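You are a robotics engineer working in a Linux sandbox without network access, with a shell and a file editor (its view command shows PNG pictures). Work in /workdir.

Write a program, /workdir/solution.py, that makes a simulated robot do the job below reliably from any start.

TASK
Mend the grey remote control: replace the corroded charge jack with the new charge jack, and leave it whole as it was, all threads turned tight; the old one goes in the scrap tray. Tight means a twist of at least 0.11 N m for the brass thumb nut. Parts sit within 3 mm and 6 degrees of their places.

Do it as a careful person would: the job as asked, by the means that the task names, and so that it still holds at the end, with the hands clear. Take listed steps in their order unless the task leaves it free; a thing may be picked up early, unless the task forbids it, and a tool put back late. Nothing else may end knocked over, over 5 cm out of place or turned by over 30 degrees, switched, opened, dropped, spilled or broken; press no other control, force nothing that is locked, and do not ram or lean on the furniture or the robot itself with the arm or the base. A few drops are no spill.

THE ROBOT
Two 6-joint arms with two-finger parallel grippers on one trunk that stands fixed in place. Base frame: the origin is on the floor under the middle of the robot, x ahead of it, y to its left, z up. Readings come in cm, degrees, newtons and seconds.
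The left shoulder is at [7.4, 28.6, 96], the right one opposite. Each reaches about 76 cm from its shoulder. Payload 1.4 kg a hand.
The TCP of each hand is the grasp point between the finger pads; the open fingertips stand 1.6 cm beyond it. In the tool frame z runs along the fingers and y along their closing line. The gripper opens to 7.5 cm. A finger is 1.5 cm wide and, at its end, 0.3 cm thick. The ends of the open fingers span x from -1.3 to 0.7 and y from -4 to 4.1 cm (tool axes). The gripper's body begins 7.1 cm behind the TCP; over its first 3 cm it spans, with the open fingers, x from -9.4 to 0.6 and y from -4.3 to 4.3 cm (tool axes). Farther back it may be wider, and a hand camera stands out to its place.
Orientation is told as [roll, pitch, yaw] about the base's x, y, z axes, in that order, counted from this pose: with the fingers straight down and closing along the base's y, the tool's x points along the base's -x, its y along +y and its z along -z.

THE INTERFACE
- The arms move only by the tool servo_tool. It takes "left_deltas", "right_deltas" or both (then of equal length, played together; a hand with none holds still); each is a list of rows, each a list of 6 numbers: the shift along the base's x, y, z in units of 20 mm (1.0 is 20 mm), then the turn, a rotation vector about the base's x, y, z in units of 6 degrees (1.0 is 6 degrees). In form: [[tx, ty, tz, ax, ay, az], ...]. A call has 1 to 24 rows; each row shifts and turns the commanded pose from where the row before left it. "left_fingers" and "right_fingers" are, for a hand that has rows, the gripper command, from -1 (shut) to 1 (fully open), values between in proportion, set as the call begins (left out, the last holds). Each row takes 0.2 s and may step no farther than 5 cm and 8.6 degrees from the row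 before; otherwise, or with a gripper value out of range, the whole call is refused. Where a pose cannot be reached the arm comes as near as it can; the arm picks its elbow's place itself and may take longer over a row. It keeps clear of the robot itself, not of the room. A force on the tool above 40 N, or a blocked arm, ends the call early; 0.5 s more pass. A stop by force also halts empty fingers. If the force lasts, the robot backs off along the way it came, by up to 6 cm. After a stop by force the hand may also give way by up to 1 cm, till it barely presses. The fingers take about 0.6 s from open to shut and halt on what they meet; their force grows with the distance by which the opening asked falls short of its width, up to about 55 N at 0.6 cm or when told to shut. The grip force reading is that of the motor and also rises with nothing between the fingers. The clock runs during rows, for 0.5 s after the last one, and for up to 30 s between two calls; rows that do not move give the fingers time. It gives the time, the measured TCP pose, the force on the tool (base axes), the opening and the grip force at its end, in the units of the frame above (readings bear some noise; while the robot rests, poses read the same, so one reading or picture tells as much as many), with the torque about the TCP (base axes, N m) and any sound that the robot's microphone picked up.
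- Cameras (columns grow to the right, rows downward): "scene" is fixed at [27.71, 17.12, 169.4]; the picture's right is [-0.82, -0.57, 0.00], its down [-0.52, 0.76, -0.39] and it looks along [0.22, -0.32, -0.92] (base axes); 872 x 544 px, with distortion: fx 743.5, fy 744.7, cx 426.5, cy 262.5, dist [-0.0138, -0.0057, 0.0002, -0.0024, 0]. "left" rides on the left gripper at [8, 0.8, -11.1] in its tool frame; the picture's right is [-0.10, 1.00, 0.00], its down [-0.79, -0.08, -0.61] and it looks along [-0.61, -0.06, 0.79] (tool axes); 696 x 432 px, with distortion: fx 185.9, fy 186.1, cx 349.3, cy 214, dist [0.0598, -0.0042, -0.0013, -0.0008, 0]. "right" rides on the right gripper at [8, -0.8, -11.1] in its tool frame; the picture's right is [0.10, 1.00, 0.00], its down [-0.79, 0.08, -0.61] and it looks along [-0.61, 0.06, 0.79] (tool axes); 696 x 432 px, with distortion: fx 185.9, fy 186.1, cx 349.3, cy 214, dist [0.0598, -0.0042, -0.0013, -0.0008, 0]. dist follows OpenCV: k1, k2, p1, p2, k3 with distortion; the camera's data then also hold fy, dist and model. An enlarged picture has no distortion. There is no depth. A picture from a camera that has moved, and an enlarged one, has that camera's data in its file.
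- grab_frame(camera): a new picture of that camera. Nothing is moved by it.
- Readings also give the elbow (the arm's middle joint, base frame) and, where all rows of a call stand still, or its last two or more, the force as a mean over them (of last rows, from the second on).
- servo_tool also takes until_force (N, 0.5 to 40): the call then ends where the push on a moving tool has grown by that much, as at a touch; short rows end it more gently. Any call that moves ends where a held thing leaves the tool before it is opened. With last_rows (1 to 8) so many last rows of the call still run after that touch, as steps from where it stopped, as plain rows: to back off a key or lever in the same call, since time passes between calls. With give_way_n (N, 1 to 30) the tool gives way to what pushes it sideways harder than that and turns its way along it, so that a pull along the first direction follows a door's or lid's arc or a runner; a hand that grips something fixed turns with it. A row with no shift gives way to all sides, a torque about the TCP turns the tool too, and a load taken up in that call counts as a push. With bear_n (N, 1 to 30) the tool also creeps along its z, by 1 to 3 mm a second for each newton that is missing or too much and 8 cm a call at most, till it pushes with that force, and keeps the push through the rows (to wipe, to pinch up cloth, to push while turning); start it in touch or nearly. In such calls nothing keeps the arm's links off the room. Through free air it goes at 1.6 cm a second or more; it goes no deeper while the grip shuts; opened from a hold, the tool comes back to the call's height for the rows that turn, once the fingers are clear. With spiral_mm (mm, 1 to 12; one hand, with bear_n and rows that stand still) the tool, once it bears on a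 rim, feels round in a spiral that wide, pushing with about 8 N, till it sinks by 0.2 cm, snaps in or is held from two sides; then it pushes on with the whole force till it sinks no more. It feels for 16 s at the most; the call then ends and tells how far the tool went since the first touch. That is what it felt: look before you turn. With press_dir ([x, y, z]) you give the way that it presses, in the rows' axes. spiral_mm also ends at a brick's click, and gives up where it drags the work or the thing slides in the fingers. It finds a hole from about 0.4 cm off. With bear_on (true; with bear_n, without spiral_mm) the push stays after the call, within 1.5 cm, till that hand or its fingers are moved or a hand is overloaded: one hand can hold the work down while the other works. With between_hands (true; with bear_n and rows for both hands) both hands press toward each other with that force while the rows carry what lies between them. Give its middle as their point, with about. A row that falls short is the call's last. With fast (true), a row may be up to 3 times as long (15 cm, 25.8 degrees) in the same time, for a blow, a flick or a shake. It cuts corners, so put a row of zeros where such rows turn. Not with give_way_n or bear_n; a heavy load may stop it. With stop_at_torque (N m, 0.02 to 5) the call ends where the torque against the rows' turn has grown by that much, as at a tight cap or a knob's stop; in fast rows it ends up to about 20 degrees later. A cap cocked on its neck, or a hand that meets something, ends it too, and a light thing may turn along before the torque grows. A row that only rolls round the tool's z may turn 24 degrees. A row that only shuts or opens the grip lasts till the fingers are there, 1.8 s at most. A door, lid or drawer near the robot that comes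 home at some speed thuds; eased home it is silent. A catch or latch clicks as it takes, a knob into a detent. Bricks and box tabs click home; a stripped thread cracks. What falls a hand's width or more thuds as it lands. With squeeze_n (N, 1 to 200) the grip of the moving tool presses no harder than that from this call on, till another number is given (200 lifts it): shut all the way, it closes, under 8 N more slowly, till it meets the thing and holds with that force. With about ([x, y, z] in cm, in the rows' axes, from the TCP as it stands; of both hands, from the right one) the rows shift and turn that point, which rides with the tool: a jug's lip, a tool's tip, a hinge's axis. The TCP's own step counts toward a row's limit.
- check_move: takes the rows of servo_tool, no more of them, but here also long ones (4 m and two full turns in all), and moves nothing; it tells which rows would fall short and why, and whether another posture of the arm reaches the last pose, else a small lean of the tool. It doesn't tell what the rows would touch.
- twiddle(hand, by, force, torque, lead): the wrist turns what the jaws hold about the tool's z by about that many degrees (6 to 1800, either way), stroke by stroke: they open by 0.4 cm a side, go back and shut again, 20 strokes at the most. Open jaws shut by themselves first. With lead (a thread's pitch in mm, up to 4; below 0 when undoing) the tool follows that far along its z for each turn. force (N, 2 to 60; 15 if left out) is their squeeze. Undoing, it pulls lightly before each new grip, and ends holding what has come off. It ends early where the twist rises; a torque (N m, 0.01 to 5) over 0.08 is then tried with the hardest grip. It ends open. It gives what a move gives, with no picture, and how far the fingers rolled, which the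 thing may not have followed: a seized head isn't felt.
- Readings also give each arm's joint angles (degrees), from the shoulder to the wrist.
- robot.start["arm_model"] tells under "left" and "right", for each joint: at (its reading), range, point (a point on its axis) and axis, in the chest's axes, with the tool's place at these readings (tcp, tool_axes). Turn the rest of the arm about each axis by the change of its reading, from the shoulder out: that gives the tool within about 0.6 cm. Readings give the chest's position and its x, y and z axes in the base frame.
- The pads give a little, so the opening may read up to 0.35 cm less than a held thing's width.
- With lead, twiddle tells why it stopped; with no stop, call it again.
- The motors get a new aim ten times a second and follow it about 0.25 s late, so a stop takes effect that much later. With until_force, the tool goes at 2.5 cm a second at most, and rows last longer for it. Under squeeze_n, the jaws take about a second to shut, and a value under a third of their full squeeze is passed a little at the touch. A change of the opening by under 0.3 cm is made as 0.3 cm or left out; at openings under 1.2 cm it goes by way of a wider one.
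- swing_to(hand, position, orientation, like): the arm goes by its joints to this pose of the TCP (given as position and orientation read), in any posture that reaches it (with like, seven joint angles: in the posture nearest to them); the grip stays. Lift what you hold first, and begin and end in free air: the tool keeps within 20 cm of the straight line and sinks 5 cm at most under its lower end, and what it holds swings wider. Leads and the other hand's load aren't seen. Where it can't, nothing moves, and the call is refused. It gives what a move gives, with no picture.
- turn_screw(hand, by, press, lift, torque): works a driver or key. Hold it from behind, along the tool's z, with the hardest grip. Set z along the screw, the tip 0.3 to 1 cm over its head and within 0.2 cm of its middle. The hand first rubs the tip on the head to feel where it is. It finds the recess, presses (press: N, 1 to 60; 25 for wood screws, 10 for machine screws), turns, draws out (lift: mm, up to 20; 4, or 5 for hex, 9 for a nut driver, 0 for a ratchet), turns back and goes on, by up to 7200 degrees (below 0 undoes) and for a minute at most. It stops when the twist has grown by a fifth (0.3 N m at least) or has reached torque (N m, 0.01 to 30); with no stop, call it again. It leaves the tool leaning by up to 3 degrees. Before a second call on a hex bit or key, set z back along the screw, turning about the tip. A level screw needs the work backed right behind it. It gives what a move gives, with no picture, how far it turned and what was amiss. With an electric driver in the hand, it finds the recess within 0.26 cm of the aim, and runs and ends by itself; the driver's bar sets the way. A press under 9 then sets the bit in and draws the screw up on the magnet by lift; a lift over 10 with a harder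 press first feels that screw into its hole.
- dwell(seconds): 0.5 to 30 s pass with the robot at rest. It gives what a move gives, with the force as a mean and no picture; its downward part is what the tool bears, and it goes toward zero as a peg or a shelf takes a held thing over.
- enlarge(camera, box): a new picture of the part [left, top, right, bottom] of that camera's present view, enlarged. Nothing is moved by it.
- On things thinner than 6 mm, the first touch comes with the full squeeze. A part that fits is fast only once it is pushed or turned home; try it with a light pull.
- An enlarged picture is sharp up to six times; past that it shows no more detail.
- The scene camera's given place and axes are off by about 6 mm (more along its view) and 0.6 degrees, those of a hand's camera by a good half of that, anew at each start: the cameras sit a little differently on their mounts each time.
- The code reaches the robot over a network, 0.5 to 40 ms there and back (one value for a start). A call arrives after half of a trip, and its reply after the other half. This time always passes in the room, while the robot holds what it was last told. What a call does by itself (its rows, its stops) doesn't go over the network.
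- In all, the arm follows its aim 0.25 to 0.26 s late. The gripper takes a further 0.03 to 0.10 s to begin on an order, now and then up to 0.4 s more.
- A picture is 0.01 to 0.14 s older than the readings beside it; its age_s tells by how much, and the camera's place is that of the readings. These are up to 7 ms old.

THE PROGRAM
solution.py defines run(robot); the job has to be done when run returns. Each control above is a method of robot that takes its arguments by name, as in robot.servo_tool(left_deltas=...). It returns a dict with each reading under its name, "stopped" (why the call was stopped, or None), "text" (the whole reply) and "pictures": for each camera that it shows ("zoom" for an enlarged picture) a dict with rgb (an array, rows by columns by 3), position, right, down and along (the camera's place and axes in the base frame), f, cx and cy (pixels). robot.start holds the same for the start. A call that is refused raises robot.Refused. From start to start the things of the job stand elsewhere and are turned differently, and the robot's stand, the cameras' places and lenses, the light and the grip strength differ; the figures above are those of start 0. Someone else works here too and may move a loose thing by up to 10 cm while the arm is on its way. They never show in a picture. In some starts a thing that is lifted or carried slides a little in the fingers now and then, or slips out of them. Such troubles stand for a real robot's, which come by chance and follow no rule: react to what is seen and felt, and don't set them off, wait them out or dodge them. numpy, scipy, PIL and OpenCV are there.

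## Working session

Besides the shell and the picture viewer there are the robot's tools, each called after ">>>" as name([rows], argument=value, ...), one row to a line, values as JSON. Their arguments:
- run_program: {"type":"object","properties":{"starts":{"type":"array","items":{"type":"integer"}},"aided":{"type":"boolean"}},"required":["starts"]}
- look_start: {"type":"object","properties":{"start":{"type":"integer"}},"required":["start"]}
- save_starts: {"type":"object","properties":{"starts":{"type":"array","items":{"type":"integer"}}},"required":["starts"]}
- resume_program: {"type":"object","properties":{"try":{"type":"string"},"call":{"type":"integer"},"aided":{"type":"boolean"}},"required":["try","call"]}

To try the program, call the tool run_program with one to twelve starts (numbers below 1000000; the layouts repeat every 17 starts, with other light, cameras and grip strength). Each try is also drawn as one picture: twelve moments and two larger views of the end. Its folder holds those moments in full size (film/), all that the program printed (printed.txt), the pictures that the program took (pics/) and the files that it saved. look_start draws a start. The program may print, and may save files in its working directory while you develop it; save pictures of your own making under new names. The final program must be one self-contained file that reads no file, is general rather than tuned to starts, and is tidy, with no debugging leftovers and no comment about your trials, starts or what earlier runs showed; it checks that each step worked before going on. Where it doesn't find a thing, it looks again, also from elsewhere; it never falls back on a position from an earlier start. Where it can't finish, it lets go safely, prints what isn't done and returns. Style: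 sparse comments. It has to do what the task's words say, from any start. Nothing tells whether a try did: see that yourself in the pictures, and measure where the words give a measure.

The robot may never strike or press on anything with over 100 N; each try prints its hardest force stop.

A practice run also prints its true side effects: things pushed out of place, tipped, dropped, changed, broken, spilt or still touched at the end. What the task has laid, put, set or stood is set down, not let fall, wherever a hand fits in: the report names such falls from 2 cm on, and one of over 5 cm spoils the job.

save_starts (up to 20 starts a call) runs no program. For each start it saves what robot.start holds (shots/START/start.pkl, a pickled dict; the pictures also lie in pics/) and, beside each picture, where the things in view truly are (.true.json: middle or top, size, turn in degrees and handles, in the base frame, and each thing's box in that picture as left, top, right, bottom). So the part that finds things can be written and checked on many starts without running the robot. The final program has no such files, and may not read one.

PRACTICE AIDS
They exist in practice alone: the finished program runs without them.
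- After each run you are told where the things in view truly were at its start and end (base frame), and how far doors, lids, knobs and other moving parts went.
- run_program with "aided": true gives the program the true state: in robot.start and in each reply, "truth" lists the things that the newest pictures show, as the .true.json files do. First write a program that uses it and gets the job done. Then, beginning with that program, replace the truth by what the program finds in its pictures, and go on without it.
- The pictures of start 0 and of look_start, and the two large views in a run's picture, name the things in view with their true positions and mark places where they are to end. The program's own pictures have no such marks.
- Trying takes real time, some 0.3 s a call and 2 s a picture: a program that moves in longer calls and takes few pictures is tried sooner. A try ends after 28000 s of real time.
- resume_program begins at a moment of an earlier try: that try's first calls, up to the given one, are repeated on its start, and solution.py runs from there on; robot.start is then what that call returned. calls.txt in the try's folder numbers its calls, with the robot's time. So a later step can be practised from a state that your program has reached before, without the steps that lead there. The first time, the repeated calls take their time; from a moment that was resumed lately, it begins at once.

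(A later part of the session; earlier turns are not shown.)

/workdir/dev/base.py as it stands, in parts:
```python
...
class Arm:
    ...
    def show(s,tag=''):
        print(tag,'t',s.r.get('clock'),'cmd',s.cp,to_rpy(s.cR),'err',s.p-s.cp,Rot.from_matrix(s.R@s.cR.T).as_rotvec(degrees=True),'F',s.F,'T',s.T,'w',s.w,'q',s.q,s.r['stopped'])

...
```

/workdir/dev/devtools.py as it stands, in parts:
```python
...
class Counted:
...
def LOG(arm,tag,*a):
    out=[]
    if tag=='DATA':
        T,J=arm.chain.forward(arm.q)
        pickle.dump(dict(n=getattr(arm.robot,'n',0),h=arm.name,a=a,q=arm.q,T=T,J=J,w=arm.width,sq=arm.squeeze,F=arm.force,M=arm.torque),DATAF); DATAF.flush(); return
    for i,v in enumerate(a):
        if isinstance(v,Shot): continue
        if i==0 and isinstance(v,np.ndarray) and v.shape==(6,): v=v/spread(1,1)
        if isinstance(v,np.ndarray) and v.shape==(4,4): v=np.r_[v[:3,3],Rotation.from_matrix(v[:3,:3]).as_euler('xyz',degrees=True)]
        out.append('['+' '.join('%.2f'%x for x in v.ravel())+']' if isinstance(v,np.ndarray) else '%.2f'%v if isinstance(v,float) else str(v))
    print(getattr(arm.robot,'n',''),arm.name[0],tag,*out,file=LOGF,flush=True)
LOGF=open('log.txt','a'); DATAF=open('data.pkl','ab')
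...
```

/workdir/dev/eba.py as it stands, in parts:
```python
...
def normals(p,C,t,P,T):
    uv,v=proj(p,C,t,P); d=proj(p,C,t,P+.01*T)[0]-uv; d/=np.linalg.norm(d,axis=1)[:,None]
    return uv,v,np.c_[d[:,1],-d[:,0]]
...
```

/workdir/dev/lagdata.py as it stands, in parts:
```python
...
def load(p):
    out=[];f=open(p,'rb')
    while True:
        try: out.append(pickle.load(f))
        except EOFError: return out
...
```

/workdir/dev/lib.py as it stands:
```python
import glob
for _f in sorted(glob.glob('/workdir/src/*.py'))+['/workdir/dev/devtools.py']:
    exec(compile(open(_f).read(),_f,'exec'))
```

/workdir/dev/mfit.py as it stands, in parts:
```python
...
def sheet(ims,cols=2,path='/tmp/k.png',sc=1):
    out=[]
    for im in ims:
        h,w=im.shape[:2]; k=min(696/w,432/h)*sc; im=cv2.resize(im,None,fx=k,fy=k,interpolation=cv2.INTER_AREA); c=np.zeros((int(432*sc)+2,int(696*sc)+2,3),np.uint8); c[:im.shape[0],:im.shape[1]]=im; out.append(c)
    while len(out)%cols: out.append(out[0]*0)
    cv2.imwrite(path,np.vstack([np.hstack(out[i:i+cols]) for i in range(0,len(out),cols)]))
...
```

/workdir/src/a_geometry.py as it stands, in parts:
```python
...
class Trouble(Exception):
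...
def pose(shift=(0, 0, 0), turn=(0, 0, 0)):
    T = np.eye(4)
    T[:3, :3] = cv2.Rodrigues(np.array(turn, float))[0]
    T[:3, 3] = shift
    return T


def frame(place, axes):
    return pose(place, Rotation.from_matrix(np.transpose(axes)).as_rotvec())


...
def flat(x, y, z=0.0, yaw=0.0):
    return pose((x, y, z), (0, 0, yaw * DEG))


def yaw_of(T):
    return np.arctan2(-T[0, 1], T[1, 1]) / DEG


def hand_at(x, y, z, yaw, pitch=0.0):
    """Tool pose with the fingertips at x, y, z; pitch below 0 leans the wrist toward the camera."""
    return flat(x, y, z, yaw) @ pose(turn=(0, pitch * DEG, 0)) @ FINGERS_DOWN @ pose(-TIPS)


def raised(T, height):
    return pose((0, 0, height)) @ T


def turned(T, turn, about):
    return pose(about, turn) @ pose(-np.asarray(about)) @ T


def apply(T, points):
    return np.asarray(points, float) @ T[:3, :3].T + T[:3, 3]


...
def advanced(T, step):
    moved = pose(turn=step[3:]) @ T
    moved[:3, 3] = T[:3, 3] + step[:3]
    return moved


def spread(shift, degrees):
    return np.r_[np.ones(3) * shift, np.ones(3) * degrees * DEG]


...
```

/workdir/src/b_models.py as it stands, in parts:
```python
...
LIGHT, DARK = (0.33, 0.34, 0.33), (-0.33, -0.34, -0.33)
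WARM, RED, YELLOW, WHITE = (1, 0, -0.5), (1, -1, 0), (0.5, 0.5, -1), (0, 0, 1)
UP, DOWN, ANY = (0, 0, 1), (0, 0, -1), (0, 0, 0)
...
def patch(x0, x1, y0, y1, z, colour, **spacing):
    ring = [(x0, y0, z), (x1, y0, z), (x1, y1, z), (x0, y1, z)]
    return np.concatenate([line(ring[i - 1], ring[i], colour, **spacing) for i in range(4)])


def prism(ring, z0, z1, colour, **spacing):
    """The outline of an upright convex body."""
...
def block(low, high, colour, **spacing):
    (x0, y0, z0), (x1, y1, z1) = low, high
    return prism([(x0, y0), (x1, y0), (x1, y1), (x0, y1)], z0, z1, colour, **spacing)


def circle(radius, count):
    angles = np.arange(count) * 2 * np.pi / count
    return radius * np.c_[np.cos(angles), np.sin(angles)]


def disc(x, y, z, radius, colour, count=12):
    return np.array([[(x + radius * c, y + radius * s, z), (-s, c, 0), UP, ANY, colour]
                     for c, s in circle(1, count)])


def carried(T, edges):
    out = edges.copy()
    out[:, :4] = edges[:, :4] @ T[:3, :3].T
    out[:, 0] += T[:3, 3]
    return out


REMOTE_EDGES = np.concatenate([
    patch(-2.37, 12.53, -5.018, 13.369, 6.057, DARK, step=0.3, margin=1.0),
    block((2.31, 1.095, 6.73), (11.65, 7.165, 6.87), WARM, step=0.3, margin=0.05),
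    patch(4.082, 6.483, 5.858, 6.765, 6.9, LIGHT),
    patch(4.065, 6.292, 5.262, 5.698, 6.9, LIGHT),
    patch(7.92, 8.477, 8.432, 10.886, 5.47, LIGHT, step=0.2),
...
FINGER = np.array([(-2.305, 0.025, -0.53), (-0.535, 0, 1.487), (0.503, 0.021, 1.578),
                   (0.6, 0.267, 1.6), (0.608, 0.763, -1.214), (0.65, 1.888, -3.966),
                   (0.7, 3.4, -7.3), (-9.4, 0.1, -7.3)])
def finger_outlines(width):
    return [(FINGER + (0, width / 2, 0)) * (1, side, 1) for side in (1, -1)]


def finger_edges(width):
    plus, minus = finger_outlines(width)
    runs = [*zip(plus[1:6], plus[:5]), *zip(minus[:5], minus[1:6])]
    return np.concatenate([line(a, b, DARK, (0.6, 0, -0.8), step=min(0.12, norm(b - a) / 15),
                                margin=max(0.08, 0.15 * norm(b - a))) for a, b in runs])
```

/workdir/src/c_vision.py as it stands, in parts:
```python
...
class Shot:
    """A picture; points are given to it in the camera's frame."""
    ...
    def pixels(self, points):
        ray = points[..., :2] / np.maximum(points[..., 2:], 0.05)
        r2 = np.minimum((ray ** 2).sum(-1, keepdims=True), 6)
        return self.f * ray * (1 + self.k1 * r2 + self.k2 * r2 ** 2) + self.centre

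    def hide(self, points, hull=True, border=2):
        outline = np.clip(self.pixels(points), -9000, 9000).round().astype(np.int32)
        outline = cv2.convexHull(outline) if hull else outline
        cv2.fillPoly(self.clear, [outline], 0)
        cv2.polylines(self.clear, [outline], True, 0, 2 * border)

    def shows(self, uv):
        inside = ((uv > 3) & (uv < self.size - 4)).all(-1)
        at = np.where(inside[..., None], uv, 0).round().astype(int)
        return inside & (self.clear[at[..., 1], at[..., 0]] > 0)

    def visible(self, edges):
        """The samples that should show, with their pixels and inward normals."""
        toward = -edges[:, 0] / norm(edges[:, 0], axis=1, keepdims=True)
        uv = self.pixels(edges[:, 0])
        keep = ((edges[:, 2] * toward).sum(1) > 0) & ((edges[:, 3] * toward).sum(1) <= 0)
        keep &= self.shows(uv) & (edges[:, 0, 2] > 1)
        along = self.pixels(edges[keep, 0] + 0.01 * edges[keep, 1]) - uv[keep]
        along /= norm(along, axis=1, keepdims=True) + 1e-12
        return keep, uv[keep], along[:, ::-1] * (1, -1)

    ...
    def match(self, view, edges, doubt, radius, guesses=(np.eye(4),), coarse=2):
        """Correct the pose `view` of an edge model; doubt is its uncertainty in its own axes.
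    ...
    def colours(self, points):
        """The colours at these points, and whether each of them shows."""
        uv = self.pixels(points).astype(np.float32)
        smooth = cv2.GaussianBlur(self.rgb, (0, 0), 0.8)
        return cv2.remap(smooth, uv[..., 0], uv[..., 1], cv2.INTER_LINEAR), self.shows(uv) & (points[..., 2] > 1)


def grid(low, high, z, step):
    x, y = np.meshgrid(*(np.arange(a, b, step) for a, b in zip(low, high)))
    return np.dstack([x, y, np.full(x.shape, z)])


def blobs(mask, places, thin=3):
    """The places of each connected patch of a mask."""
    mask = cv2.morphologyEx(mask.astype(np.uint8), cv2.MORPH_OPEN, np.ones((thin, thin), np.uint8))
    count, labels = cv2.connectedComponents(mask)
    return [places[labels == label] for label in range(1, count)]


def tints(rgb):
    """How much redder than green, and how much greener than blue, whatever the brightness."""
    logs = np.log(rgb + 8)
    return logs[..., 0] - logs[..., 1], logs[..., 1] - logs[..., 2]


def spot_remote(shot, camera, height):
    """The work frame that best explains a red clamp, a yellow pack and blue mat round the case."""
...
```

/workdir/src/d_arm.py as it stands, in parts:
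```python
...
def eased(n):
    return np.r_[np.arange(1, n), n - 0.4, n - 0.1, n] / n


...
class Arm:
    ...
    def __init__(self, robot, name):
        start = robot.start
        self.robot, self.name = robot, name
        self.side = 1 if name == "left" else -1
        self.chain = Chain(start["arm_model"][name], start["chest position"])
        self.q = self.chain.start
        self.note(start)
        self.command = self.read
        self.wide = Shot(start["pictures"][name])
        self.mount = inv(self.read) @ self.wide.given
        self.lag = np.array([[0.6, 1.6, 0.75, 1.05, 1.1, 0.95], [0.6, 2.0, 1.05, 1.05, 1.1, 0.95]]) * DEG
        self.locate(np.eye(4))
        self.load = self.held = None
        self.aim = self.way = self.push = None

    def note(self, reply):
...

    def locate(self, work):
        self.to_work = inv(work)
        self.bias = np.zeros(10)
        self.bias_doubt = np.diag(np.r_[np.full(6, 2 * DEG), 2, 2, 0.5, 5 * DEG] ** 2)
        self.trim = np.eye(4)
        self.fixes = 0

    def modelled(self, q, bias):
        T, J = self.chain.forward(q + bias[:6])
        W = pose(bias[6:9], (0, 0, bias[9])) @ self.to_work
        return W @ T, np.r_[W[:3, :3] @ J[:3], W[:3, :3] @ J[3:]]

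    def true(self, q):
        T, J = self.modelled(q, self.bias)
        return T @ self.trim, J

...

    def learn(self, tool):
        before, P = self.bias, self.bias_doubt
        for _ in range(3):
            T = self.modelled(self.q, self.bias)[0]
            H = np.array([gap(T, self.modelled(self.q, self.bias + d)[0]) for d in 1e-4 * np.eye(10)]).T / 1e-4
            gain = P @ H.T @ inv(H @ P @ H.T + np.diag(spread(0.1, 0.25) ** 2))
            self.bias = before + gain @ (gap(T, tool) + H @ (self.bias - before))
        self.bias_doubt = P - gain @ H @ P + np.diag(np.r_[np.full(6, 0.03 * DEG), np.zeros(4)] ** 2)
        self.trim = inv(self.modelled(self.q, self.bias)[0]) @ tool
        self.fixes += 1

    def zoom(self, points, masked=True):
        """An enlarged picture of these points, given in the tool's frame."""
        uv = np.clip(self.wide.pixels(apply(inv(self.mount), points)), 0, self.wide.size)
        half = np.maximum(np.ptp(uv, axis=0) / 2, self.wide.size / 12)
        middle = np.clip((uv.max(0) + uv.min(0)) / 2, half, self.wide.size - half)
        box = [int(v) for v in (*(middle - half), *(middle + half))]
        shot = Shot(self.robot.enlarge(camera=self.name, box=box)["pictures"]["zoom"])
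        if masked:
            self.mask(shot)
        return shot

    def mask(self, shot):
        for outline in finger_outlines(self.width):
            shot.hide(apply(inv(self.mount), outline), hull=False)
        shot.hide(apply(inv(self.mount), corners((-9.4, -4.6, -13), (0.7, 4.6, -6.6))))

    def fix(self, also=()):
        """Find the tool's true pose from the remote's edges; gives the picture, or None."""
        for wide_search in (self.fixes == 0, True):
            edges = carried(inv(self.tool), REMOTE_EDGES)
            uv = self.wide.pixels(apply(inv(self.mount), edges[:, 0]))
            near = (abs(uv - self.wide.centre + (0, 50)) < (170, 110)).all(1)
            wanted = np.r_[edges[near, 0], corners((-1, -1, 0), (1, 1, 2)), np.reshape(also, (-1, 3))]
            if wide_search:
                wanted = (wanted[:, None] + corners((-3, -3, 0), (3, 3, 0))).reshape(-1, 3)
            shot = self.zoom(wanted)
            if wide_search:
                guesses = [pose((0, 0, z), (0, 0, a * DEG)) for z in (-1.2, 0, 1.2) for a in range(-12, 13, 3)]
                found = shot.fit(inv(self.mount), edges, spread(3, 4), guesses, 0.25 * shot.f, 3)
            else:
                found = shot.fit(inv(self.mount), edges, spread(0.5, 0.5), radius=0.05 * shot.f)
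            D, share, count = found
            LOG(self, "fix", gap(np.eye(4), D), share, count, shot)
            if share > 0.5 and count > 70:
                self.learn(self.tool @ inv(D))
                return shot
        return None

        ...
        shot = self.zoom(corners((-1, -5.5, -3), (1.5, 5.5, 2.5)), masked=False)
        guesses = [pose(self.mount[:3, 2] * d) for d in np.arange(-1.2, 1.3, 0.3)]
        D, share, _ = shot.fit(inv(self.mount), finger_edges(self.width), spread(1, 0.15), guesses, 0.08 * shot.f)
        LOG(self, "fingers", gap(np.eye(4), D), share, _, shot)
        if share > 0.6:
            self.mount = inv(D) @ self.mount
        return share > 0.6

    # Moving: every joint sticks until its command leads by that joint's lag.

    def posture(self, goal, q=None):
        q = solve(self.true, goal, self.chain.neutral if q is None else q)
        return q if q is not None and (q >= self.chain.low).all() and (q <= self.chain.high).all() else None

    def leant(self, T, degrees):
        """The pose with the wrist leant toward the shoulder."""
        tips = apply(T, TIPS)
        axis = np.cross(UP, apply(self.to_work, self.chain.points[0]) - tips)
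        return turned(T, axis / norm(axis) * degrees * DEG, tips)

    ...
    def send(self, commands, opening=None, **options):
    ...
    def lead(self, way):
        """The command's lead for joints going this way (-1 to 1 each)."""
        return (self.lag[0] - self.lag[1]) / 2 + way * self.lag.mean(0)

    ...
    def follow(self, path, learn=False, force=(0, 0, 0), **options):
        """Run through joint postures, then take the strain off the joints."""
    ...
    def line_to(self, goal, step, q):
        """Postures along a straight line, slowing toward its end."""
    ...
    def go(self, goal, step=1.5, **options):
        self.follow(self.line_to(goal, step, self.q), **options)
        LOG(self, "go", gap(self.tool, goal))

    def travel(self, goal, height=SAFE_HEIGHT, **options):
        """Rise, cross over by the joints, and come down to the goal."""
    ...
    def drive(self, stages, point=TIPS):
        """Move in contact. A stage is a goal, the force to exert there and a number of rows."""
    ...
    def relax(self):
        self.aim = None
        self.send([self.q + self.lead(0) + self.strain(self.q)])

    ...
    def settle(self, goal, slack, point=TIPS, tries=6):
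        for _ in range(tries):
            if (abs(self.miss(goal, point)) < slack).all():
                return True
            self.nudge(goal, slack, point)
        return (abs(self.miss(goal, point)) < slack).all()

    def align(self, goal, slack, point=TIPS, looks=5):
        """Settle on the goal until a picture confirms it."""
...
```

```bash
cd /workdir && python - <<'E'
s=open('src/b_models.py').read()
s=s.rstrip('\n')+'''


def hand_points(width):
    """Points on the outside of the hand and its camera."""
    runs = [(outline[i - 1], outline[i]) for outline in finger_outlines(width) for i in range(len(FINGER))]
    for box in (((-9.4, -4.8, -12), (0.7, 4.8, -7.1)), ((0, -2.5, -14), (10, 2.5, -9.3))):
        runs += [(a, b) for a, b in itertools.combinations(corners(*box), 2) if (a != b).sum() == 1]
    return np.concatenate([np.linspace(a, b, int(norm(b - a) / 0.6) + 2) for a, b in runs])


def clearance(points, boxes):
    least = np.inf
    for place, low, high in boxes:
        local = apply(inv(place), points)
        outside = np.maximum(np.subtract(low, local), local - high)
        least = min(least, (norm(np.maximum(outside, 0), axis=1) + np.minimum(outside.max(1), 0)).min())
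    return least


BENCH_HEIGHT = 75.2
MAT = (-9.4, -26.6), (20.6, 30.9)
REMOTE_BOXES = [(np.eye(4), *box) for box in (
    ((-2.65, -5.3, 0), (12.8, 13.65, 6.1)), ((1.9, -4, 6), (12, 12.3, 7.2)), ((2.3, 1, 7), (11.7, 7.2, 8.2)),
    ((12.8, -4, 1), (14.7, 12.5, 6)), ((-0.3, -0.3, 6), (0.3, 0.3, 8.3)),
    *(((x, y, 0), (x + 3, y + 3, 3.3)) for x in (-3.6, 10.75) for y in (-6.25, 11.6)))]


class Part:
    """A loose thing. Its frame lies on its underside, turned like the work frame when it is seated."""

    def __init__(self, name, box, edges, seat=None, hold=(0, 0.35), yaw=90, weight=0.0, round_=False):
        self.name, self.box, self.edges, self.hold, self.yaw = name, np.array(box), edges, hold, yaw
        self.weight, self.round = weight, round_
        self.size = self.box[1] - self.box[0]
        self.seat = None if seat is None else pose(seat)
        self.pose = None

    def corners(self, margin=0.0):
        return corners(self.box[0] - margin, self.box[1] + margin)

    def grip(self, pitch=-11, turn=0):
        """The tool's pose in the part's frame."""
        y, z = self.hold
        if self.yaw < 0:  # the fingers must pass the wall behind the jack
            y = min(0, 0.27 + 2.2 * np.tan(pitch * DEG)) * (turn == 0)
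        return hand_at(0, y, z + 0.6 * abs(np.sin(pitch * DEG)), self.yaw + turn, pitch)


def make_parts():
    base = block((-0.9, -2.8, 0), (0.9, 2.75, 1), RED, margin=0.3)
    tongue = block((-0.9, 2.35, 1.4), (0.9, 7, 1.75), RED, margin=0.2)
    clamp = [base[base[:, 0, 1] < 1.8], tongue[tongue[:, 0, 1] > 3],
             disc(0, -2, 1, 0.25, (-1, 0, 0)), disc(0, 0, 1, 0.3, (-1, 0, 0))]
    pack = [block((-1.38, -4.95, 0.05), (1.38, 4.95, 2.71), YELLOW, step=0.3, margin=0.5),
            patch(-0.807, 0.807, 0.52, 4.54, 2.81, WHITE, step=0.2)]
    jack_box, jack_seat = ((-0.75, -1.1, 0), (0.75, 1.1, 1.4)), (0, 12.25, 3.3)
    jack = block((-0.73, -1.09, 0), (0.73, 1.09, 1.35), YELLOW, margin=0.15)
    marks = [patch(-0.65, 0.65, 0.636, 0.982, 1.41, LIGHT),
             *(patch(x - 0.11, x + 0.11, -0.991, -0.294, 1.41, GOLD, margin=0.06) for x in (-0.457, 0, 0.457))]
    return (Part("thumb nut", ((-0.9, -0.9, 0), (0.9, 0.9, 1.4)),
                 prism(circle(0.88, 20), 0.03, 1.37, YELLOW, margin=0.07), (0, 0, 7.3), round_=True),
            Part("pack clamp", ((-0.9, -2.8, 0), (0.9, 7, 1.75)), np.concatenate(clamp), (0, 0, 6.3), (0.8, 0.35)),
            Part("battery pack", ((-1.4, -5, 0), (1.4, 5, 2.8)), np.concatenate(pack), (0, 8.3, 4.9), (-0.1, 1.3),
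                 weight=3.3),
            Part("corroded jack", jack_box, jack, jack_seat, (0, 0.6), -90),
            Part("new jack", jack_box, np.concatenate([jack, *marks]), jack_seat, (0, 0.6), -90),
            Part("scrap tray", ((-3.5, -4.5, 0), (3.5, 4.5, 1.8)),
                 block((-3.45, -4.45, 0.1), (3.45, 4.45, 1.8), WARM, step=0.3, margin=0.9)))


'''
s=s.replace("WARM, RED, YELLOW, WHITE = (1, 0, -0.5), (1, -1, 0), (0.5, 0.5, -1), (0, 0, 1)","WARM, RED, YELLOW, GOLD, WHITE = (1, 0, -0.5), (1, -1, 0), (0.5, 0.5, -1), (1, 0.3, -0.5), (0, 0, 1)")
open('src/b_models.py','w').write(s)

s=open('src/d_arm.py').read()
a=s.index('    def locate'); b=s.index('    def modelled')
s=s[:a]+'''    def locate(self, work):
        self.to_work = inv(work)
        self.bias = np.zeros(10)
        self.bias_doubt = np.diag(np.r_[np.full(6, 2 * DEG), 2, 2, 0.7, 5 * DEG] ** 2)
        self.trim = np.eye(4)
        self.fixes = []

'''+s[b:]
a=s.index('    def learn'); b=s.index('    def zoom')
s=s[:a]+'''    def learn(self, q, camera):
        tool, before, P = camera @ inv(self.mount), self.bias, self.bias_doubt
        for _ in range(3):
            T = self.modelled(q, self.bias)[0]
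            H = np.array([gap(T, self.modelled(q, self.bias + d)[0]) for d in 1e-4 * np.eye(10)]).T / 1e-4
            gain = P @ H.T @ inv(H @ P @ H.T + np.diag(spread(0.1, 0.25) ** 2))
            self.bias = before + gain @ (gap(T, tool) + H @ (self.bias - before))
        drift = np.r_[np.full(6, 0.03 * DEG), 0.02, 0.02, 0, 0.03 * DEG]
        self.bias_doubt = P - gain @ H @ P + np.diag(drift ** 2)
        self.trim = inv(self.modelled(q, self.bias)[0]) @ tool
        self.fixes.append((q, camera))

'''+s[b:]
a=s.index('    def fix('); b=s.index('    # Moving: every')
s=s[:a]+'''    def fix(self):
        """Find the tool's true pose from the remote's edges, if they are in view."""
        view, edges = inv(self.mount), carried(inv(self.tool), REMOTE_EDGES)
        self.wide.clear[:] = 1
        self.mask(self.wide)
        keep, uv, _ = self.wide.visible(carried(view, edges))
        near = edges[keep, 0][(abs(uv - self.wide.centre + (0, 30)) < (200, 130)).all(1)]
        if keep.sum() < 110:
            return False
        for wide_search in (not self.fixes or len(near) < 110, True):
            if wide_search:
                shot = self.zoom(np.concatenate([edges[keep, 0] + c for c in corners((-3, -3, 0), (3, 3, 0))]))
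                guesses = [pose((0, 0, z), (0, 0, a * DEG)) for z in range(-2, 3) for a in range(-12, 13, 3)]
                search = spread(3, 4), 0.25 * shot.f, guesses
            else:
                shot = self.zoom(np.concatenate([near + 0.5, near - 0.5]))
                search = spread(0.5, 0.5), 0.05 * shot.f
            if self.load:
                shot.hide(apply(view @ self.held, self.load.corners()))
            D, share, count = shot.match(view, edges, *search)
            LOG(self, "fix", gap(np.eye(4), D), share, count, shot)
            if share > 0.5 and count > 70:
                self.learn(self.q, self.tool @ inv(D) @ self.mount)
                return True
        return False

    def find_fingers(self):
        """Correct the camera's place on the hand from where it sees the open fingers."""
        shot = self.zoom(corners((-1, -5.5, -3), (1.5, 5.5, 2.5)), masked=False)
        guesses = [pose(self.mount[:3, 2] * d) for d in np.arange(-1.2, 1.3, 0.3)]
        D, share, _ = shot.match(inv(self.mount), finger_edges(self.width), spread(1, 0.15), 0.08 * shot.f, guesses)
        LOG(self, "fingers", gap(np.eye(4), D), share, _, shot)
        if share > 0.6:
            self.mount, fixes = inv(D) @ self.mount, self.fixes
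            self.locate(inv(self.to_work))
            for q, camera in fixes:
                self.learn(q, camera)
        return share > 0.6

'''+s[b:]
open('src/d_arm.py','w').write(s)
E
cat > src/e_bench.py <<'E'
# ---------------------------------------------------------------- finding, picking and placing

def slack(x, y, z, degrees=1.5):
    return spread(np.array([x, y, z]), degrees)


class Bench:
    VIEWS = [(3, 14, 19, 0), (-2, 10, 16, -35), (10, 16, 15, -60), (-4, 3, 15, -80), (12, 18, 17, 0)]
    SQUEEZE = 35

    def __init__(self, robot):
        self.robot = robot
        self.left, self.right = self.arms = Arm(robot, "left"), Arm(robot, "right")
        self.parts = self.nut, self.clamp, self.pack, self.old, self.new, self.tray = make_parts()
        for part in self.parts[:4]:
            part.pose = part.seat
        self.resting = set()

    def rest(self, arm):
        if arm not in self.resting:
            arm.travel(arm.to_work @ hand_at(29, 36 * arm.side, BENCH_HEIGHT + 19, -20 * arm.side, -11))
            self.resting.add(arm)

    def use(self, arm):
        """Give this arm the room."""
        self.rest(self.right if arm is self.left else self.left)
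        self.resting.discard(arm)
        return arm

    def views(self, arm):
        """Take the hand from one view of its side of the mat to the next."""
        for x, y, z, yaw in self.VIEWS:
            self.use(arm).travel(hand_at(x, 4 + y * arm.side, z, yaw * arm.side, -5), 14, opening=7.5)
            yield

    def get_bearings(self):
        pictures = dict(self.robot.start["pictures"])
        for height in BENCH_HEIGHT + np.array([0, 0, 4, -4]):
            shots = {name: Shot(pictures[name]) for name in ("scene", "left", "right")}
            for arm in self.arms:
                arm.mask(shots[arm.name])
            _, work = max((spot_remote(s, s.given, height) for s in shots.values()), key=lambda found: found[0])
            for arm in self.arms:
                arm.locate(work)
            if all(self.calibrate(arm, height) for arm in self.arms):
                return
            for arm in self.arms:
                self.rest(arm)
            for name in shots:
                pictures[name] = self.robot.grab_frame(camera=name)["pictures"][name]
        raise Trouble("the remote control was not found")

    def calibrate(self, arm, height):
        for _ in self.views(arm):
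            shot = Shot(self.robot.grab_frame(camera=arm.name)["pictures"][arm.name])
            arm.mask(shot)
            score, work = spot_remote(shot, shot.given, height)
            LOG(arm, "spot", score, work)
            if score > 12:
                arm.locate(work)
            if arm.fix():
                break
        else:
            return False
        self.scan(arm, [part for part in self.parts if part.pose is None])
        for x, y, yaw in ((-3, 19, 0), (-3, 15, 20), (0, 22, -15)):
            arm.travel(hand_at(x, 4 + y * arm.side, 9, yaw * arm.side))
            if arm.find_fingers():
                return True
        return False

    # Seeing the parts.

    def picture(self, arm, points, behind_remote=True):
        shot = arm.zoom(apply(inv(arm.tool), points))
        for _, low, high in REMOTE_BOXES if behind_remote else ():
            shot.hide(apply(inv(arm.camera), corners(low, high)))
        return shot

    def sight(self, arm, part, place, turns=(-10, -5, 0, 5, 10), reach=1.5):
        """Fit the part near this pose. Gives the pose, the share that matches and the share in view."""
        shot = self.picture(arm, apply(place, part.corners(np.array([reach, reach, 0.5]))), place[2, 3] < 2.5)
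        view, middle = inv(arm.camera) @ place, part.box.mean(0)
        scale = shot.f / apply(view, middle)[2]
        guesses = [turned(pose((0, 0, z)), (0, 0, turn * DEG), middle)
                   for turn in ([0] if part.round else turns) for z in ((-0.6, 0, 0.6) if len(turns) < 9 else (0,))]
        doubt = np.r_[1, 1, 0.3, np.radians([0.7, 0.7, 0.1 if part.round else 8])]
        D, share, _ = shot.match(view, part.edges, doubt, reach * scale, guesses, max(2, round(scale / 20)))
        shown = shot.share_shown(carried(view @ D, part.edges))
        LOG(arm, "sight", part.name, place @ D, share, shown, shot, TRUTH(arm, part))
        return place @ D, share, shown

    def scan(self, arm, wanted):
        """Look for these parts among all that isn't blue on the mat."""
        if not wanted:
            return
        places = grid(np.add(MAT[0], 0.5), np.add(MAT[1], -0.5), 0.7, 0.15)
        rgb, shown = self.picture(arm, places[::10, ::10].reshape(-1, 3)).colours(apply(inv(arm.camera), places))
        warmth = sum(tints(rgb))
        for blob in blobs(shown & (warmth > 0.55 * np.percentile(warmth[shown], 30)), places[..., :2], 5):
            middle, sides, _ = cv2.minAreaRect(blob.astype(np.float32))
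            LOG(arm, "blob", np.array(middle), np.array(sides))
            if clearance([(*middle, 0.7)], self.obstacles()) < 0:
                continue
            for part in wanted:
                if part.pose is None and all(0.5 * a < b < a + 3 for a, b in zip(part.size, sorted(sides))):
                    guess = flat(*middle) @ pose(-part.box.mean(0) * (1, 1, 0))
                    place, share, shown = self.sight(arm, part, guess, range(0, 360, 8), 1 + part.size[1] / 2)
                    if share > 0.66 and shown > 0.6:
                        part.pose = place
                        break

    def find(self, part):
        arms = self.arms if part.yaw < 0 or part is self.tray else self.arms[::-1]
        for arm in arms if part.pose is None else ():
            for _ in self.views(arm):
                arm.fix()
                self.scan(arm, [part])
                if part.pose is not None:
                    return
        if part.pose is None:
            raise Trouble(f"the {part.name} was not found")

    def check(self, arm, part):
        """Make sure that the part still lies where it was, and note its pose exactly."""
        place, share, shown = self.sight(arm, part, part.pose)
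        if shown < 0.45:
            return
        shift = gap(part.pose, place)
        part.pose = place if share > 0.55 else None
        if part.pose is None or norm(shift[:2]) > 1.5 or abs(shift[5]) > 15 * DEG:
            raise Trouble(f"the {part.name} has moved")

    def check_load(self, arm):
        """See how the part sits in the fingers now."""
        part, tips = arm.load, pose(TIPS)
        if arm.width < part.size[0] - 0.5:
            raise Trouble(f"the {part.name} slipped from the fingers")
        shot = arm.zoom(apply(arm.held, part.corners(0.8)))
        edges = carried(inv(tips) @ arm.held, part.edges)
        scale = shot.f / 14
        guesses = [pose((0, 0, z), (0, turn * DEG, 0)) for z in (0, 0.4) for turn in ([0] if part.round else (0, -6, 6))]
        doubt = np.r_[0.15, 0.05, 0.2, np.radians([0.5, 1 if part.round else 4, 0.5])]
        D, share, _ = shot.match(inv(arm.mount) @ tips, edges, doubt, 0.5 * scale, guesses, max(2, round(scale / 20)))
        LOG(arm, "load", gap(np.eye(4), D), share, _, shot, arm.tool @ tips @ D @ inv(tips) @ arm.held, TRUTH(arm, part))
        if share > 0.55:
            arm.held = tips @ D @ inv(tips) @ arm.held

    # Choosing grips and places.

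    def obstacles(self, but=None):
        return REMOTE_BOXES + [(p.pose, *p.box) for p in self.parts if p.pose is not None and p is not but]

    def choose(self, options, opening, but=None):
        """Of options (cost, arm, tool pose, ...) the cheapest that is in reach and leaves the hand room."""
        points, boxes = hand_points(opening), self.obstacles(but)
        rated = [(clearance(apply(option[2], points), boxes), option) for option in options]
        for room, option in sorted(rated, key=lambda pair: pair[1][0] - 2 * min(pair[0], 1.2)):
            if room > 0.25 and all(option[1].posture(raised(option[2], h)) is not None for h in (-0.8, 2.5)):
                LOG(option[1], "choose", option[0], room, option[2] @ FINGERS_DOWN)
                return option[1:]
        raise Trouble("no hand has room there")

    def seat_pitch(self, arm, part):
        """The least lean at which the hand reaches the part's seat."""
        for pitch in (-11, -15, -19, -23, -27, -31):
            if arm.posture(raised(part.seat, 3) @ part.grip(pitch)) is not None:
                return pitch
        raise Trouble(f"the {part.name}'s place is out of reach")

    def grip_options(self, arm, part, pitch):
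        """The grip that fitting takes, and dearer ones that only serve to move the part."""
        turns = range(0, 360, 20 if part.round else 180 if part.size[1] > 5 else 90)
        for hand, turn, lean, roll in itertools.product(self.arms, turns, {pitch, 0, -11, -25, -38}, (0, -15, 15)):
            fits = hand is arm and (turn == 0 or part.round) and lean == pitch and roll == 0
            grip = part.grip(lean, turn)
            axis = flat(0, 0, 0, part.yaw + turn)[:3, 0]
            rolled = turned(raised(grip, abs(roll) / 50), axis * roll * DEG, apply(grip, TIPS))
            cost = abs(yaw_of(part.pose @ grip) - part.yaw) / 300 if fits else 3 + abs(lean + 11) / 40 + abs(roll) / 20
            yield cost, hand, part.pose @ rolled, rolled, grip, fits

    def close_on(self, arm, part, goal, grip):
        """Shut the fingers on the part, which has the grip `grip` with the tool at `goal`."""
        across = part.size[0] if part.round else abs(grip[:3, 1]) @ part.size
        error = gap(np.eye(4), inv(arm.tool) @ goal) * (1, 0, 1, 0, 1, 0)
        arm.grip(0, squeeze_n=self.SQUEEZE)
        if abs(arm.width - across + 0.1) > 0.3:
            arm.grip(across + 1.2)
            raise Trouble(f"the fingers missed the {part.name}")
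        arm.load, arm.held, part.pose = part, advanced(np.eye(4), error) @ inv(grip), None

    def release(self, arm):
        part, arm.load = arm.load, None
        part.pose = arm.tool @ arm.held
        arm.relax()
        arm.grip(arm.width + 1.1)
        return part

    def pick(self, arm, part, pitch):
        """Take the part from the mat with the grip for fitting it, moving it first if need be."""
        for _ in range(3):
            self.find(part)
            hand, _, rolled, grip, fits = self.choose(self.grip_options(arm, part, pitch), part.size[0] + 1.6, part)
            opening = (part.size[0] if part.round else abs(grip[:3, 1]) @ part.size) + 1.5
            self.use(hand).travel(raised(part.pose @ rolled, part.size[2] + 1.5), opening=opening)
            hand.fix()
            for height in (part.size[2] - 0.3, 0):
                self.check(hand, part)
                hand.go(raised(part.pose @ rolled, height), 0.5)
                hand.settle(raised(part.pose @ rolled, height), slack(0.2, 0.2, 0.3 if height else 0.12, 2.5))
            self.check(hand, part)
            hand.settle(part.pose @ rolled, slack(0.12, 0.12, 0.1, 2.5))
            self.close_on(hand, part, part.pose @ rolled, grip)
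            hand.go(raised(hand.tool, 1.5), 0.5)
            self.check_load(hand)
            if fits:
                return
            self.park(hand, (arm, pitch))
        raise Trouble(f"the {part.name} could not be gripped the right way")

    def set_down(self, arm, goal):
        arm.travel(raised(goal, 1.5))
        self.check_load(arm)
        arm.go(raised(goal, -0.7), 0.35)
        part = self.release(arm)
        part.pose = flat(*part.pose[:2, 3], max(part.pose[2, 3], -0.3), yaw_of(part.pose))
        arm.go(raised(arm.tool, part.size[2] + 0.5), 0.6)
        place, share, shown = self.sight(arm, part, part.pose)
        if share > 0.55 and shown > 0.45:
            part.pose = place

    def park(self, arm, next_grip=None):
        """Set the part in the hand down on a free spot from which it can be taken for fitting."""
        part = arm.load
        taker, pitch = next_grip or (arm, self.seat_pitch(arm, part))
        liked = {self.nut: (-5, -16), self.clamp: (1, -18), self.pack: (8, -17)}.get(part, (-2, 22))
        boxes, points, options = self.obstacles(), hand_points(part.size[0] + 1.6), []
        for spot, yaw in itertools.product(grid((-6, -22), (15, 28), 0, 1).reshape(-1, 3), (0, -30, 30, 60, 90)):
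            place = flat(*spot, yaw)
            outline = apply(place, part.corners())
            if ((outline[:, :2] > np.add(MAT[0], 1.5)) & (outline[:, :2] < np.add(MAT[1], -1.5))).all():
                options.append((norm(spot[:2] - liked) / 10 + abs(yaw) / 40, place))
        for cost, place in sorted(options, key=lambda option: option[0]):
            goal, again = place @ inv(arm.held), place @ part.grip(pitch)
            body = np.r_[apply(place, part.corners(0.8)), apply(goal, points), apply(again, points)]
            if clearance(body, boxes) > 1.2 and all(hand.posture(raised(T, h)) is not None for h in (-1, 3.5)
                                                    for hand, T in ((arm, goal), (taker, again))):
                LOG(arm, "park", part.name, place)
                return self.set_down(arm, goal)
        raise Trouble(f"there is no free spot for the {part.name}")


E
python - <<'E'
s=open('/workdir/src/c_vision.py').read()
s=s.replace('''    def visible(self, edges):
        """The samples that should show, with their pixels and inward normals."""
        toward = -edges[:, 0] / norm(edges[:, 0], axis=1, keepdims=True)
        uv = self.pixels(edges[:, 0])
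        keep = ((edges[:, 2] * toward).sum(1) > 0) & ((edges[:, 3] * toward).sum(1) <= 0)
        keep &= self.shows(uv) & (edges[:, 0, 2] > 1)
''','''    @staticmethod
    def facing(edges):
        return ((edges[:, 2] * edges[:, 0]).sum(1) < 0) & ((edges[:, 3] * edges[:, 0]).sum(1) >= 0)

    def share_shown(self, edges):
        return self.visible(edges)[0].sum() / self.facing(edges).sum()

    def visible(self, edges):
        """The samples that should show, with their pixels and inward normals."""
        uv = self.pixels(edges[:, 0])
        keep = self.facing(edges) & self.shows(uv) & (edges[:, 0, 2] > 1)
''')
open('/workdir/src/c_vision.py','w').write(s)
E
cat > src/f_job.py <<'E'
# ---------------------------------------------------------------- the repair

THREAD_PITCH = 0.08
STUD_TIP = 8.3
TIGHT = 0.27  # N m as the wrist reads it; the margin over 0.11 covers the joints' friction


class Repair(Bench):

    def grip_in_seat(self, arm, part, tolerance):
        grip = part.grip(self.seat_pitch(arm, part))
        goal = part.seat @ grip
        over = raised(goal, max(1.8, 7 - apply(goal, TIPS)[2]))
        self.use(arm).travel(raised(over, 1.5), opening=part.size[0] + 1.1)
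        if not arm.fix():
            raise Trouble("the remote control is not where it was")
        arm.go(over, 0.5)
        arm.align(over, slack(0.15, 0.2, 0.3))
        arm.go(goal, 0.4)
        arm.align(goal, tolerance)
        self.close_on(arm, part, goal, grip)

    def comes_free(self, arm, lift=0.7):
        """Try the held part with a light pull; it stays lifted if it comes."""
        arm.fix()
        start = arm.tool
        arm.go(raised(start, lift), 0.25)
        arm.fix()
        free = arm.tool[2, 3] - start[2, 3] > 0.45 * lift
        if not free:
            arm.relax()
        return free

    def let_go_in_seat(self, arm):
        part = self.release(arm)
        part.pose = part.seat
        arm.go(raised(arm.tool, 2.5), 0.5)

    def seated(self, arm, part):
        arm.fix()
        place, share, _ = self.sight(arm, part, part.seat, reach=0.8)
        return share > 0.55 and (abs(gap(place, part.seat)) < slack(0.25, 0.25, 0.25, 4)).all()

    # The thumb nut.

    def nut_grip(self, yaw, height):
        return pose((0, 0, height)) @ self.nut.grip(turn=yaw - self.nut.yaw)

    def stroke_ends(self):
        yaws = [yaw for yaw in range(-85, 170, 5) if self.right.posture(self.nut_grip(yaw, 9)) is not None]
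        runs = np.split(yaws, np.flatnonzero(np.diff(yaws) > 5) + 1)
        longest = max(runs, key=len)
        if len(longest) < 22:
            raise Trouble("the thumb nut is out of reach")
        return longest[0] + 10, longest[-1] - 10

    def swing(self, start, degrees, rise=0.0, hop=0.0, **options):
        """Take the tool from the pose `start` round the stud."""
        arm, path = self.right, []
        for share in eased(int(abs(degrees) / (18 if hop else 12)) + 1):
            lift = rise * share + hop * np.sin(np.pi * share)
            path += arm.line_to(flat(0, 0, lift, degrees * share) @ start, 9, path[-1] if path else arm.q)[-1:]
        arm.follow(path, fast=True, **options)

    def grip_nut(self, yaw):
        """Come to the nut on its stud with this yaw and take it."""
        arm, nut = self.use(self.right), self.nut
        goal = self.nut_grip(yaw, nut.pose[2, 3])
        if norm(apply(arm.tool, TIPS) - apply(goal, TIPS)) < 0.8:
            now = yaw_of(arm.tool)
            self.swing(self.nut_grip(now, nut.pose[2, 3]), yaw - now, hop=0.5, learn=True)
        else:
            arm.travel(raised(goal, 3.5), opening=3)
            arm.align(raised(goal, 1.8), slack(0.15, 0.15, 0.3))
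            arm.go(goal, 0.5)
        arm.fix()
        arm.settle(goal, slack(0.1, 0.1, 0.12))
        self.close_on(arm, nut, goal, nut.grip())
        return goal

    def leave_nut(self, height):
        self.release(self.right).pose = pose((0, 0, height))

    def take_nut_off(self):
        arm, nut = self.right, self.nut
        if not self.in_remote(nut):
            return self.find(nut)
        low, high = self.stroke_ends()
        for _ in range(int(12 * 360 / (high - low))):
            rise = THREAD_PITCH * (high - low) / 360
            height = min(nut.pose[2, 3] + rise, STUD_TIP - 0.4)
            self.swing(self.grip_nut(low), high - low, rise, squeeze_n=60)
            LOG(arm, "undone", TRUTH(arm, nut))
            if self.comes_free(arm):
                arm.go(raised(arm.tool, 1), 0.4)
                return self.park(arm)
            self.leave_nut(height)
        raise Trouble("the thumb nut does not come off")

    def feels_tight(self, start):
        """Turn on in small steps with a hard grip for as long as the nut resists."""
        arm, easy = self.right, 0
        arm.grip(0, squeeze_n=200)
        q = arm.q
        for degrees in range(3, 40, 3):
            ahead = arm.line_to(flat(0, 0, 0, -degrees) @ start, 9, q)[-1]
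            way, q = np.clip((ahead - q) / (0.3 * DEG), -1, 1) * (0, 0, 0, 1, 1, 1), ahead
            arm.send([q + arm.lead(way)] * 2)
            LOG(arm, "twist", degrees, arm.torque, (q - arm.q)[5] / DEG, arm.heard)
            easy = easy + 1 if arm.torque[2] < 0.08 else 0
            if easy == 3 or arm.torque[2] > TIGHT:
                break
        return arm.torque[2] > TIGHT

    def put_nut_on(self):
        arm, nut = self.right, self.nut
        low, high = self.stroke_ends()
        stroke = high - low - 35
        if not self.in_remote(nut):
            self.pick(arm, nut, -11)
            arm.held = arm.held @ flat(0, 0, 0, yaw_of(inv(arm.held)) - high)
            self.lower_onto_stud(arm, STUD_TIP - 0.5)
            self.swing(pose((0, 0, STUD_TIP - 0.5)) @ inv(arm.held), -stroke, force=(0, 0, -2))
            self.leave_nut(STUD_TIP - 0.55)
        for _ in range(int(12 * 360 / stroke)):
            height = max(nut.pose[2, 3] - THREAD_PITCH * stroke / 360, nut.seat[2, 3])
            self.SQUEEZE = 12  # so light that the fingers slip before the thread is strained
            self.swing(self.grip_nut(high), -stroke, force=(0, 0, -1))
            tight = height < nut.seat[2, 3] + 0.2 and self.feels_tight(arm.tool)
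            LOG(arm, "done", TRUTH(arm, nut))
            self.leave_nut(height)
            if tight:
                return arm.go(raised(arm.tool, 2.5), 0.5)
        raise Trouble("the thumb nut does not come tight")

    # The clamp and the pack.

    def in_remote(self, part):
        return part.pose is not None and norm((part.pose - part.seat)[:3, 3]) < 1.5

    def lift_out(self, part):
        if not self.in_remote(part):
            return self.find(part)
        arm = self.right
        self.grip_in_seat(arm, part, slack(0.1, 0.2, 0.1))
        if not self.comes_free(arm, 1.0):
            self.let_go_in_seat(arm)
            raise Trouble(f"the {part.name} does not lift")
        arm.go(raised(part.seat, 2.6) @ inv(arm.held), 0.4)
        self.park(arm)

    def lower_onto_stud(self, arm, depth):
        """Set the held part's bore over the stud and let it down to this height."""
        at = lambda z: pose((0, 0, z)) @ inv(arm.held)
        arm.travel(at(STUD_TIP + 1.5))
        for _ in range(5):
            arm.fix()
            self.check_load(arm)
            bore = arm.held[:3, 3]
            arm.go(at(STUD_TIP + 0.3), 0.4)
            arm.align(at(STUD_TIP + 0.2), slack(0.07, 0.07, 0.13, 1.2), bore)
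            arm.go(at(STUD_TIP - 0.65), 0.2)
            arm.fix()
            LOG(arm, "onstud", arm.tool @ arm.held, TRUTH(arm, arm.load))
            x, y, z = apply(arm.tool, bore)
            if z < STUD_TIP - 0.3 and np.hypot(x, y) < 0.25:
                return
            arm.go(at(STUD_TIP + 0.8), 0.4)
        raise Trouble(f"the {arm.load.name} does not go onto the stud")

    def put_clamp_on(self):
        arm, clamp = self.right, self.clamp
        self.pick(arm, clamp, self.seat_pitch(arm, clamp))
        self.lower_onto_stud(arm, 0)
        at = lambda z, yaw=0: clamp.seat @ flat(0, 0, z, yaw) @ inv(arm.held)
        for yaw in (0, 3, -3, 6, -6):
            arm.drive([(at(0.7, yaw), (0, 0, -1), 5)])
            arm.fix()
            LOG(arm, "onpin", arm.tool @ arm.held, TRUTH(arm, clamp))
            if (arm.tool @ arm.held)[2, 3] < clamp.seat[2, 3] + 0.9:
                break
        else:
            raise Trouble("the pack clamp does not go onto its pin")
        arm.drive([(at(-0.3), (0, 0, -2), 6)])
        self.let_go_in_seat(arm)
        if not self.seated(arm, clamp):
            raise Trouble("the pack clamp is not seated")

    def put_pack_in(self):
        """One end and one edge go in first and are pushed into the bay's corner."""
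        arm, pack = self.right, self.pack
        self.pick(arm, pack, self.seat_pitch(arm, pack))
        at = lambda x, y, z, dip, roll: pack.seat @ pose((x, y, z), (-dip * DEG, -roll * DEG, 0)) @ inv(arm.held)
        arm.travel(at(0, 0, 3.5, 0, 0))
        arm.fix()
        self.check_load(arm)
        arm.go(at(0.1, -0.3, 2, 4, 0), 0.5)
        arm.align(at(0, -0.3, 1.7, 4, 0), slack(0.08, 0.12, 0.15, 1))
        arm.drive([(at(0, -0.3, 1.0, 4, 0), (0, 0, 0), 4), (at(0, 0.2, 0.95, 4, 0), (0, 1.5, 0), 4)])
        arm.fix()  # LOG
        LOG(arm, "wall", arm.tool @ arm.held, TRUTH(arm, pack))
        for side in (0, 1, -1, 2, -2):
            arm.drive([(at(0.15 * side, 0.15, 0.3, 0, 0), (side, 1.5, -1), 6)])
            arm.fix()
            LOG(arm, "bay", arm.tool @ arm.held, TRUTH(arm, pack))
            if (arm.tool @ arm.held)[2, 3] < pack.seat[2, 3] + 0.5:
                break
        else:
            raise Trouble("the battery pack does not go into its bay")
        arm.drive([(at(0, 0, -0.3, 0, 0), (0, 0, -4), 5)])
        self.let_go_in_seat(arm)
        if not self.seated(arm, pack):
            raise Trouble("the battery pack is not seated")

    # The jacks.

    def pull_jack(self, jack):
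        """The left hand pulls while the right one holds the remote down by the clamp's post."""
        left, right = self.arms
        self.grip_in_seat(left, jack, slack(0.1, 0.1, 0.12))
        press = pose((0.4, 1.6, 6.3), (27 * DEG, 0, 0)) @ hand_at(0, 0, 0, 0, -11)
        corner, force = (0.55, 0, 1.55), np.array([0, 8, -22])
        self.resting.discard(right)
        right.travel(pose((0, -4, 5.5)) @ press, opening=0)
        right.fix()
        right.go(raised(press, 2.8))
        right.align(raised(press, 2.8), slack(0.2, 0.2, 0.3, 2))
        right.go(press, 0.4)
        right.drive([(press, force, 8)], corner)
        start = left.tool
        left.grip(0, squeeze_n=200)
        for pull in range(4, 34, 2):
            left.drive([(start, (0, 0, pull), 2)])
            if "pop" in left.heard or left.tool[2, 3] > start[2, 3] + 0.9:
                break
        left.go(pose((0, -0.2, 1.2)) @ start, 0.3)
        right.drive([(press, 0 * force, 8)], corner)
        right.go(raised(press, 3))
        right.go(pose((0, -5, 5.5)) @ press)
        left.fix()
        if left.tool[2, 3] < start[2, 3] + 0.7:
            raise Trouble(f"the {jack.name} does not come out")

    def scrap_old_jack(self):
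        arm, old, tray = self.left, self.old, self.tray
        self.find(tray)
        if self.in_remote(old):
            self.pull_jack(old)
        else:
            self.pick(arm, old, -11)
        options = []
        for yaw, lean in itertools.product(range(-60, 181, 20), (0, 8, 16, 24)):
            goal = arm.leant(flat(*tray.pose[:2, 3], 0.4 + lean / 50, yaw) @ inv(arm.held), lean)
            options.append((abs(yaw) / 200 + lean / 10, arm, goal))
        _, goal = self.choose(options, 2.6, tray)
        self.use(arm).travel(raised(goal, 6))
        before = tray.pose
        self.check(arm, tray)
        self.set_down(arm, pose((*(tray.pose - before)[:2, 3], 0)) @ goal)

    def put_new_jack_in(self):
        """The jack is leant, slid into its seat's corner, levelled and pressed home."""
        arm, jack = self.left, self.new
        self.pick(arm, jack, self.seat_pitch(arm, jack))
        at = lambda x, y, z, roll: jack.seat @ pose((x, y, z), (0, -roll * DEG, 0)) @ inv(arm.held)
        arm.travel(at(0.2, -0.4, 3.8, 0))
        arm.fix()
        self.check_load(arm)
        arm.align(at(0.2, -0.4, 3.1, 0), slack(0.2, 0.15, 0.25))
        arm.go(at(0.3, -0.25, 1, 7), 0.4)
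        arm.align(at(0.3, -0.25, 1, 7), slack(0.1, 0.1, 0.2), arm.held[:3, 3])
        LOG(arm, "hover", arm.tool @ arm.held, TRUTH(arm, jack))
        point = (0, 0, 2)
        arm.drive([(at(0.3, 0.1, 0.9, 7), (0, 1, 0), 3), (at(0.3, 0.1, 0.15, 7), (0, 1, 0), 4)], point)
        arm.drive([(at(0, 0.1, 0.1 - push / 10, 7), (-push, 1, 0), 4) for push in (1, 2, 3)], point)
        arm.drive([(at(0, 0, -0.3, 0), (-1, 0.5, -1), 6)], point)
        arm.fix()
        LOG(arm, "in", arm.tool @ arm.held, TRUTH(arm, jack))
        start = arm.tool
        arm.grip(0, squeeze_n=200)
        arm.relax()
        for push in range(6, 36, 3):
            arm.drive([(start, (0, 0, -push), 2)], point)
            if "snap" in arm.heard:
                break
        else:
            raise Trouble("the new jack does not snap home")
        arm.drive([(start, (0, 0, 0), 5)], point)
        self.let_go_in_seat(arm)

    # Running the steps.

    def recover(self):
        """Leave both hands empty and clear of the remote."""
        for arm in self.arms:
            arm.relax()
            if arm.load and arm.width < arm.load.size[0] - 0.5:
                arm.load = None
        for arm in self.arms:
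            if arm.load:
                self.park(self.use(arm))

    def steps(self):
        return [("find the remote control", self.get_bearings),
                ("take the thumb nut off", self.take_nut_off),
                ("lift the pack clamp off", lambda: self.lift_out(self.clamp)),
                ("lift the battery pack out", lambda: self.lift_out(self.pack)),
                ("put the corroded jack in the scrap tray", self.scrap_old_jack),
                ("fit the new jack", self.put_new_jack_in),
                ("put the battery pack back", self.put_pack_in),
                ("put the pack clamp back", self.put_clamp_on),
                ("screw the thumb nut tight", self.put_nut_on)]
E
cat >> dev/devtools.py <<'E'
NAMES={'thumb nut':'brass thumb nut','pack clamp':'red pack clamp','battery pack':'yellow battery pack','corroded jack':'corroded charge jack','new jack':'new charge jack','scrap tray':'scrap tray'}
def TRUTH(arm,part):
    T=arm.robot.truth; t=T.get(NAMES[part.name]); r=T.get('grey remote control')
    if not t or not r: return ''
    W=flat(*r['centre'][:2],75.2,r['yaw']+90)@pose((-6,-4.17,0))
    P=inv(W)@flat(*t['centre'],t['yaw']+90)@pose(-part.box.mean(0))
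    return 'T(%.2f %.2f %.2f y%.0f t%d)'%(*P[:3,3],yaw_of(P),t['tilt'])
def save_job(job,index):
    rb=job.robot; job.robot=None
    for a in job.arms: a.robot=None; a.reply=None
    pickle.dump((job,index),open(f'job{rb.n}.pkl','wb'))
    job.robot=rb
    for a in job.arms: a.robot=rb
def load_job(robot,path):
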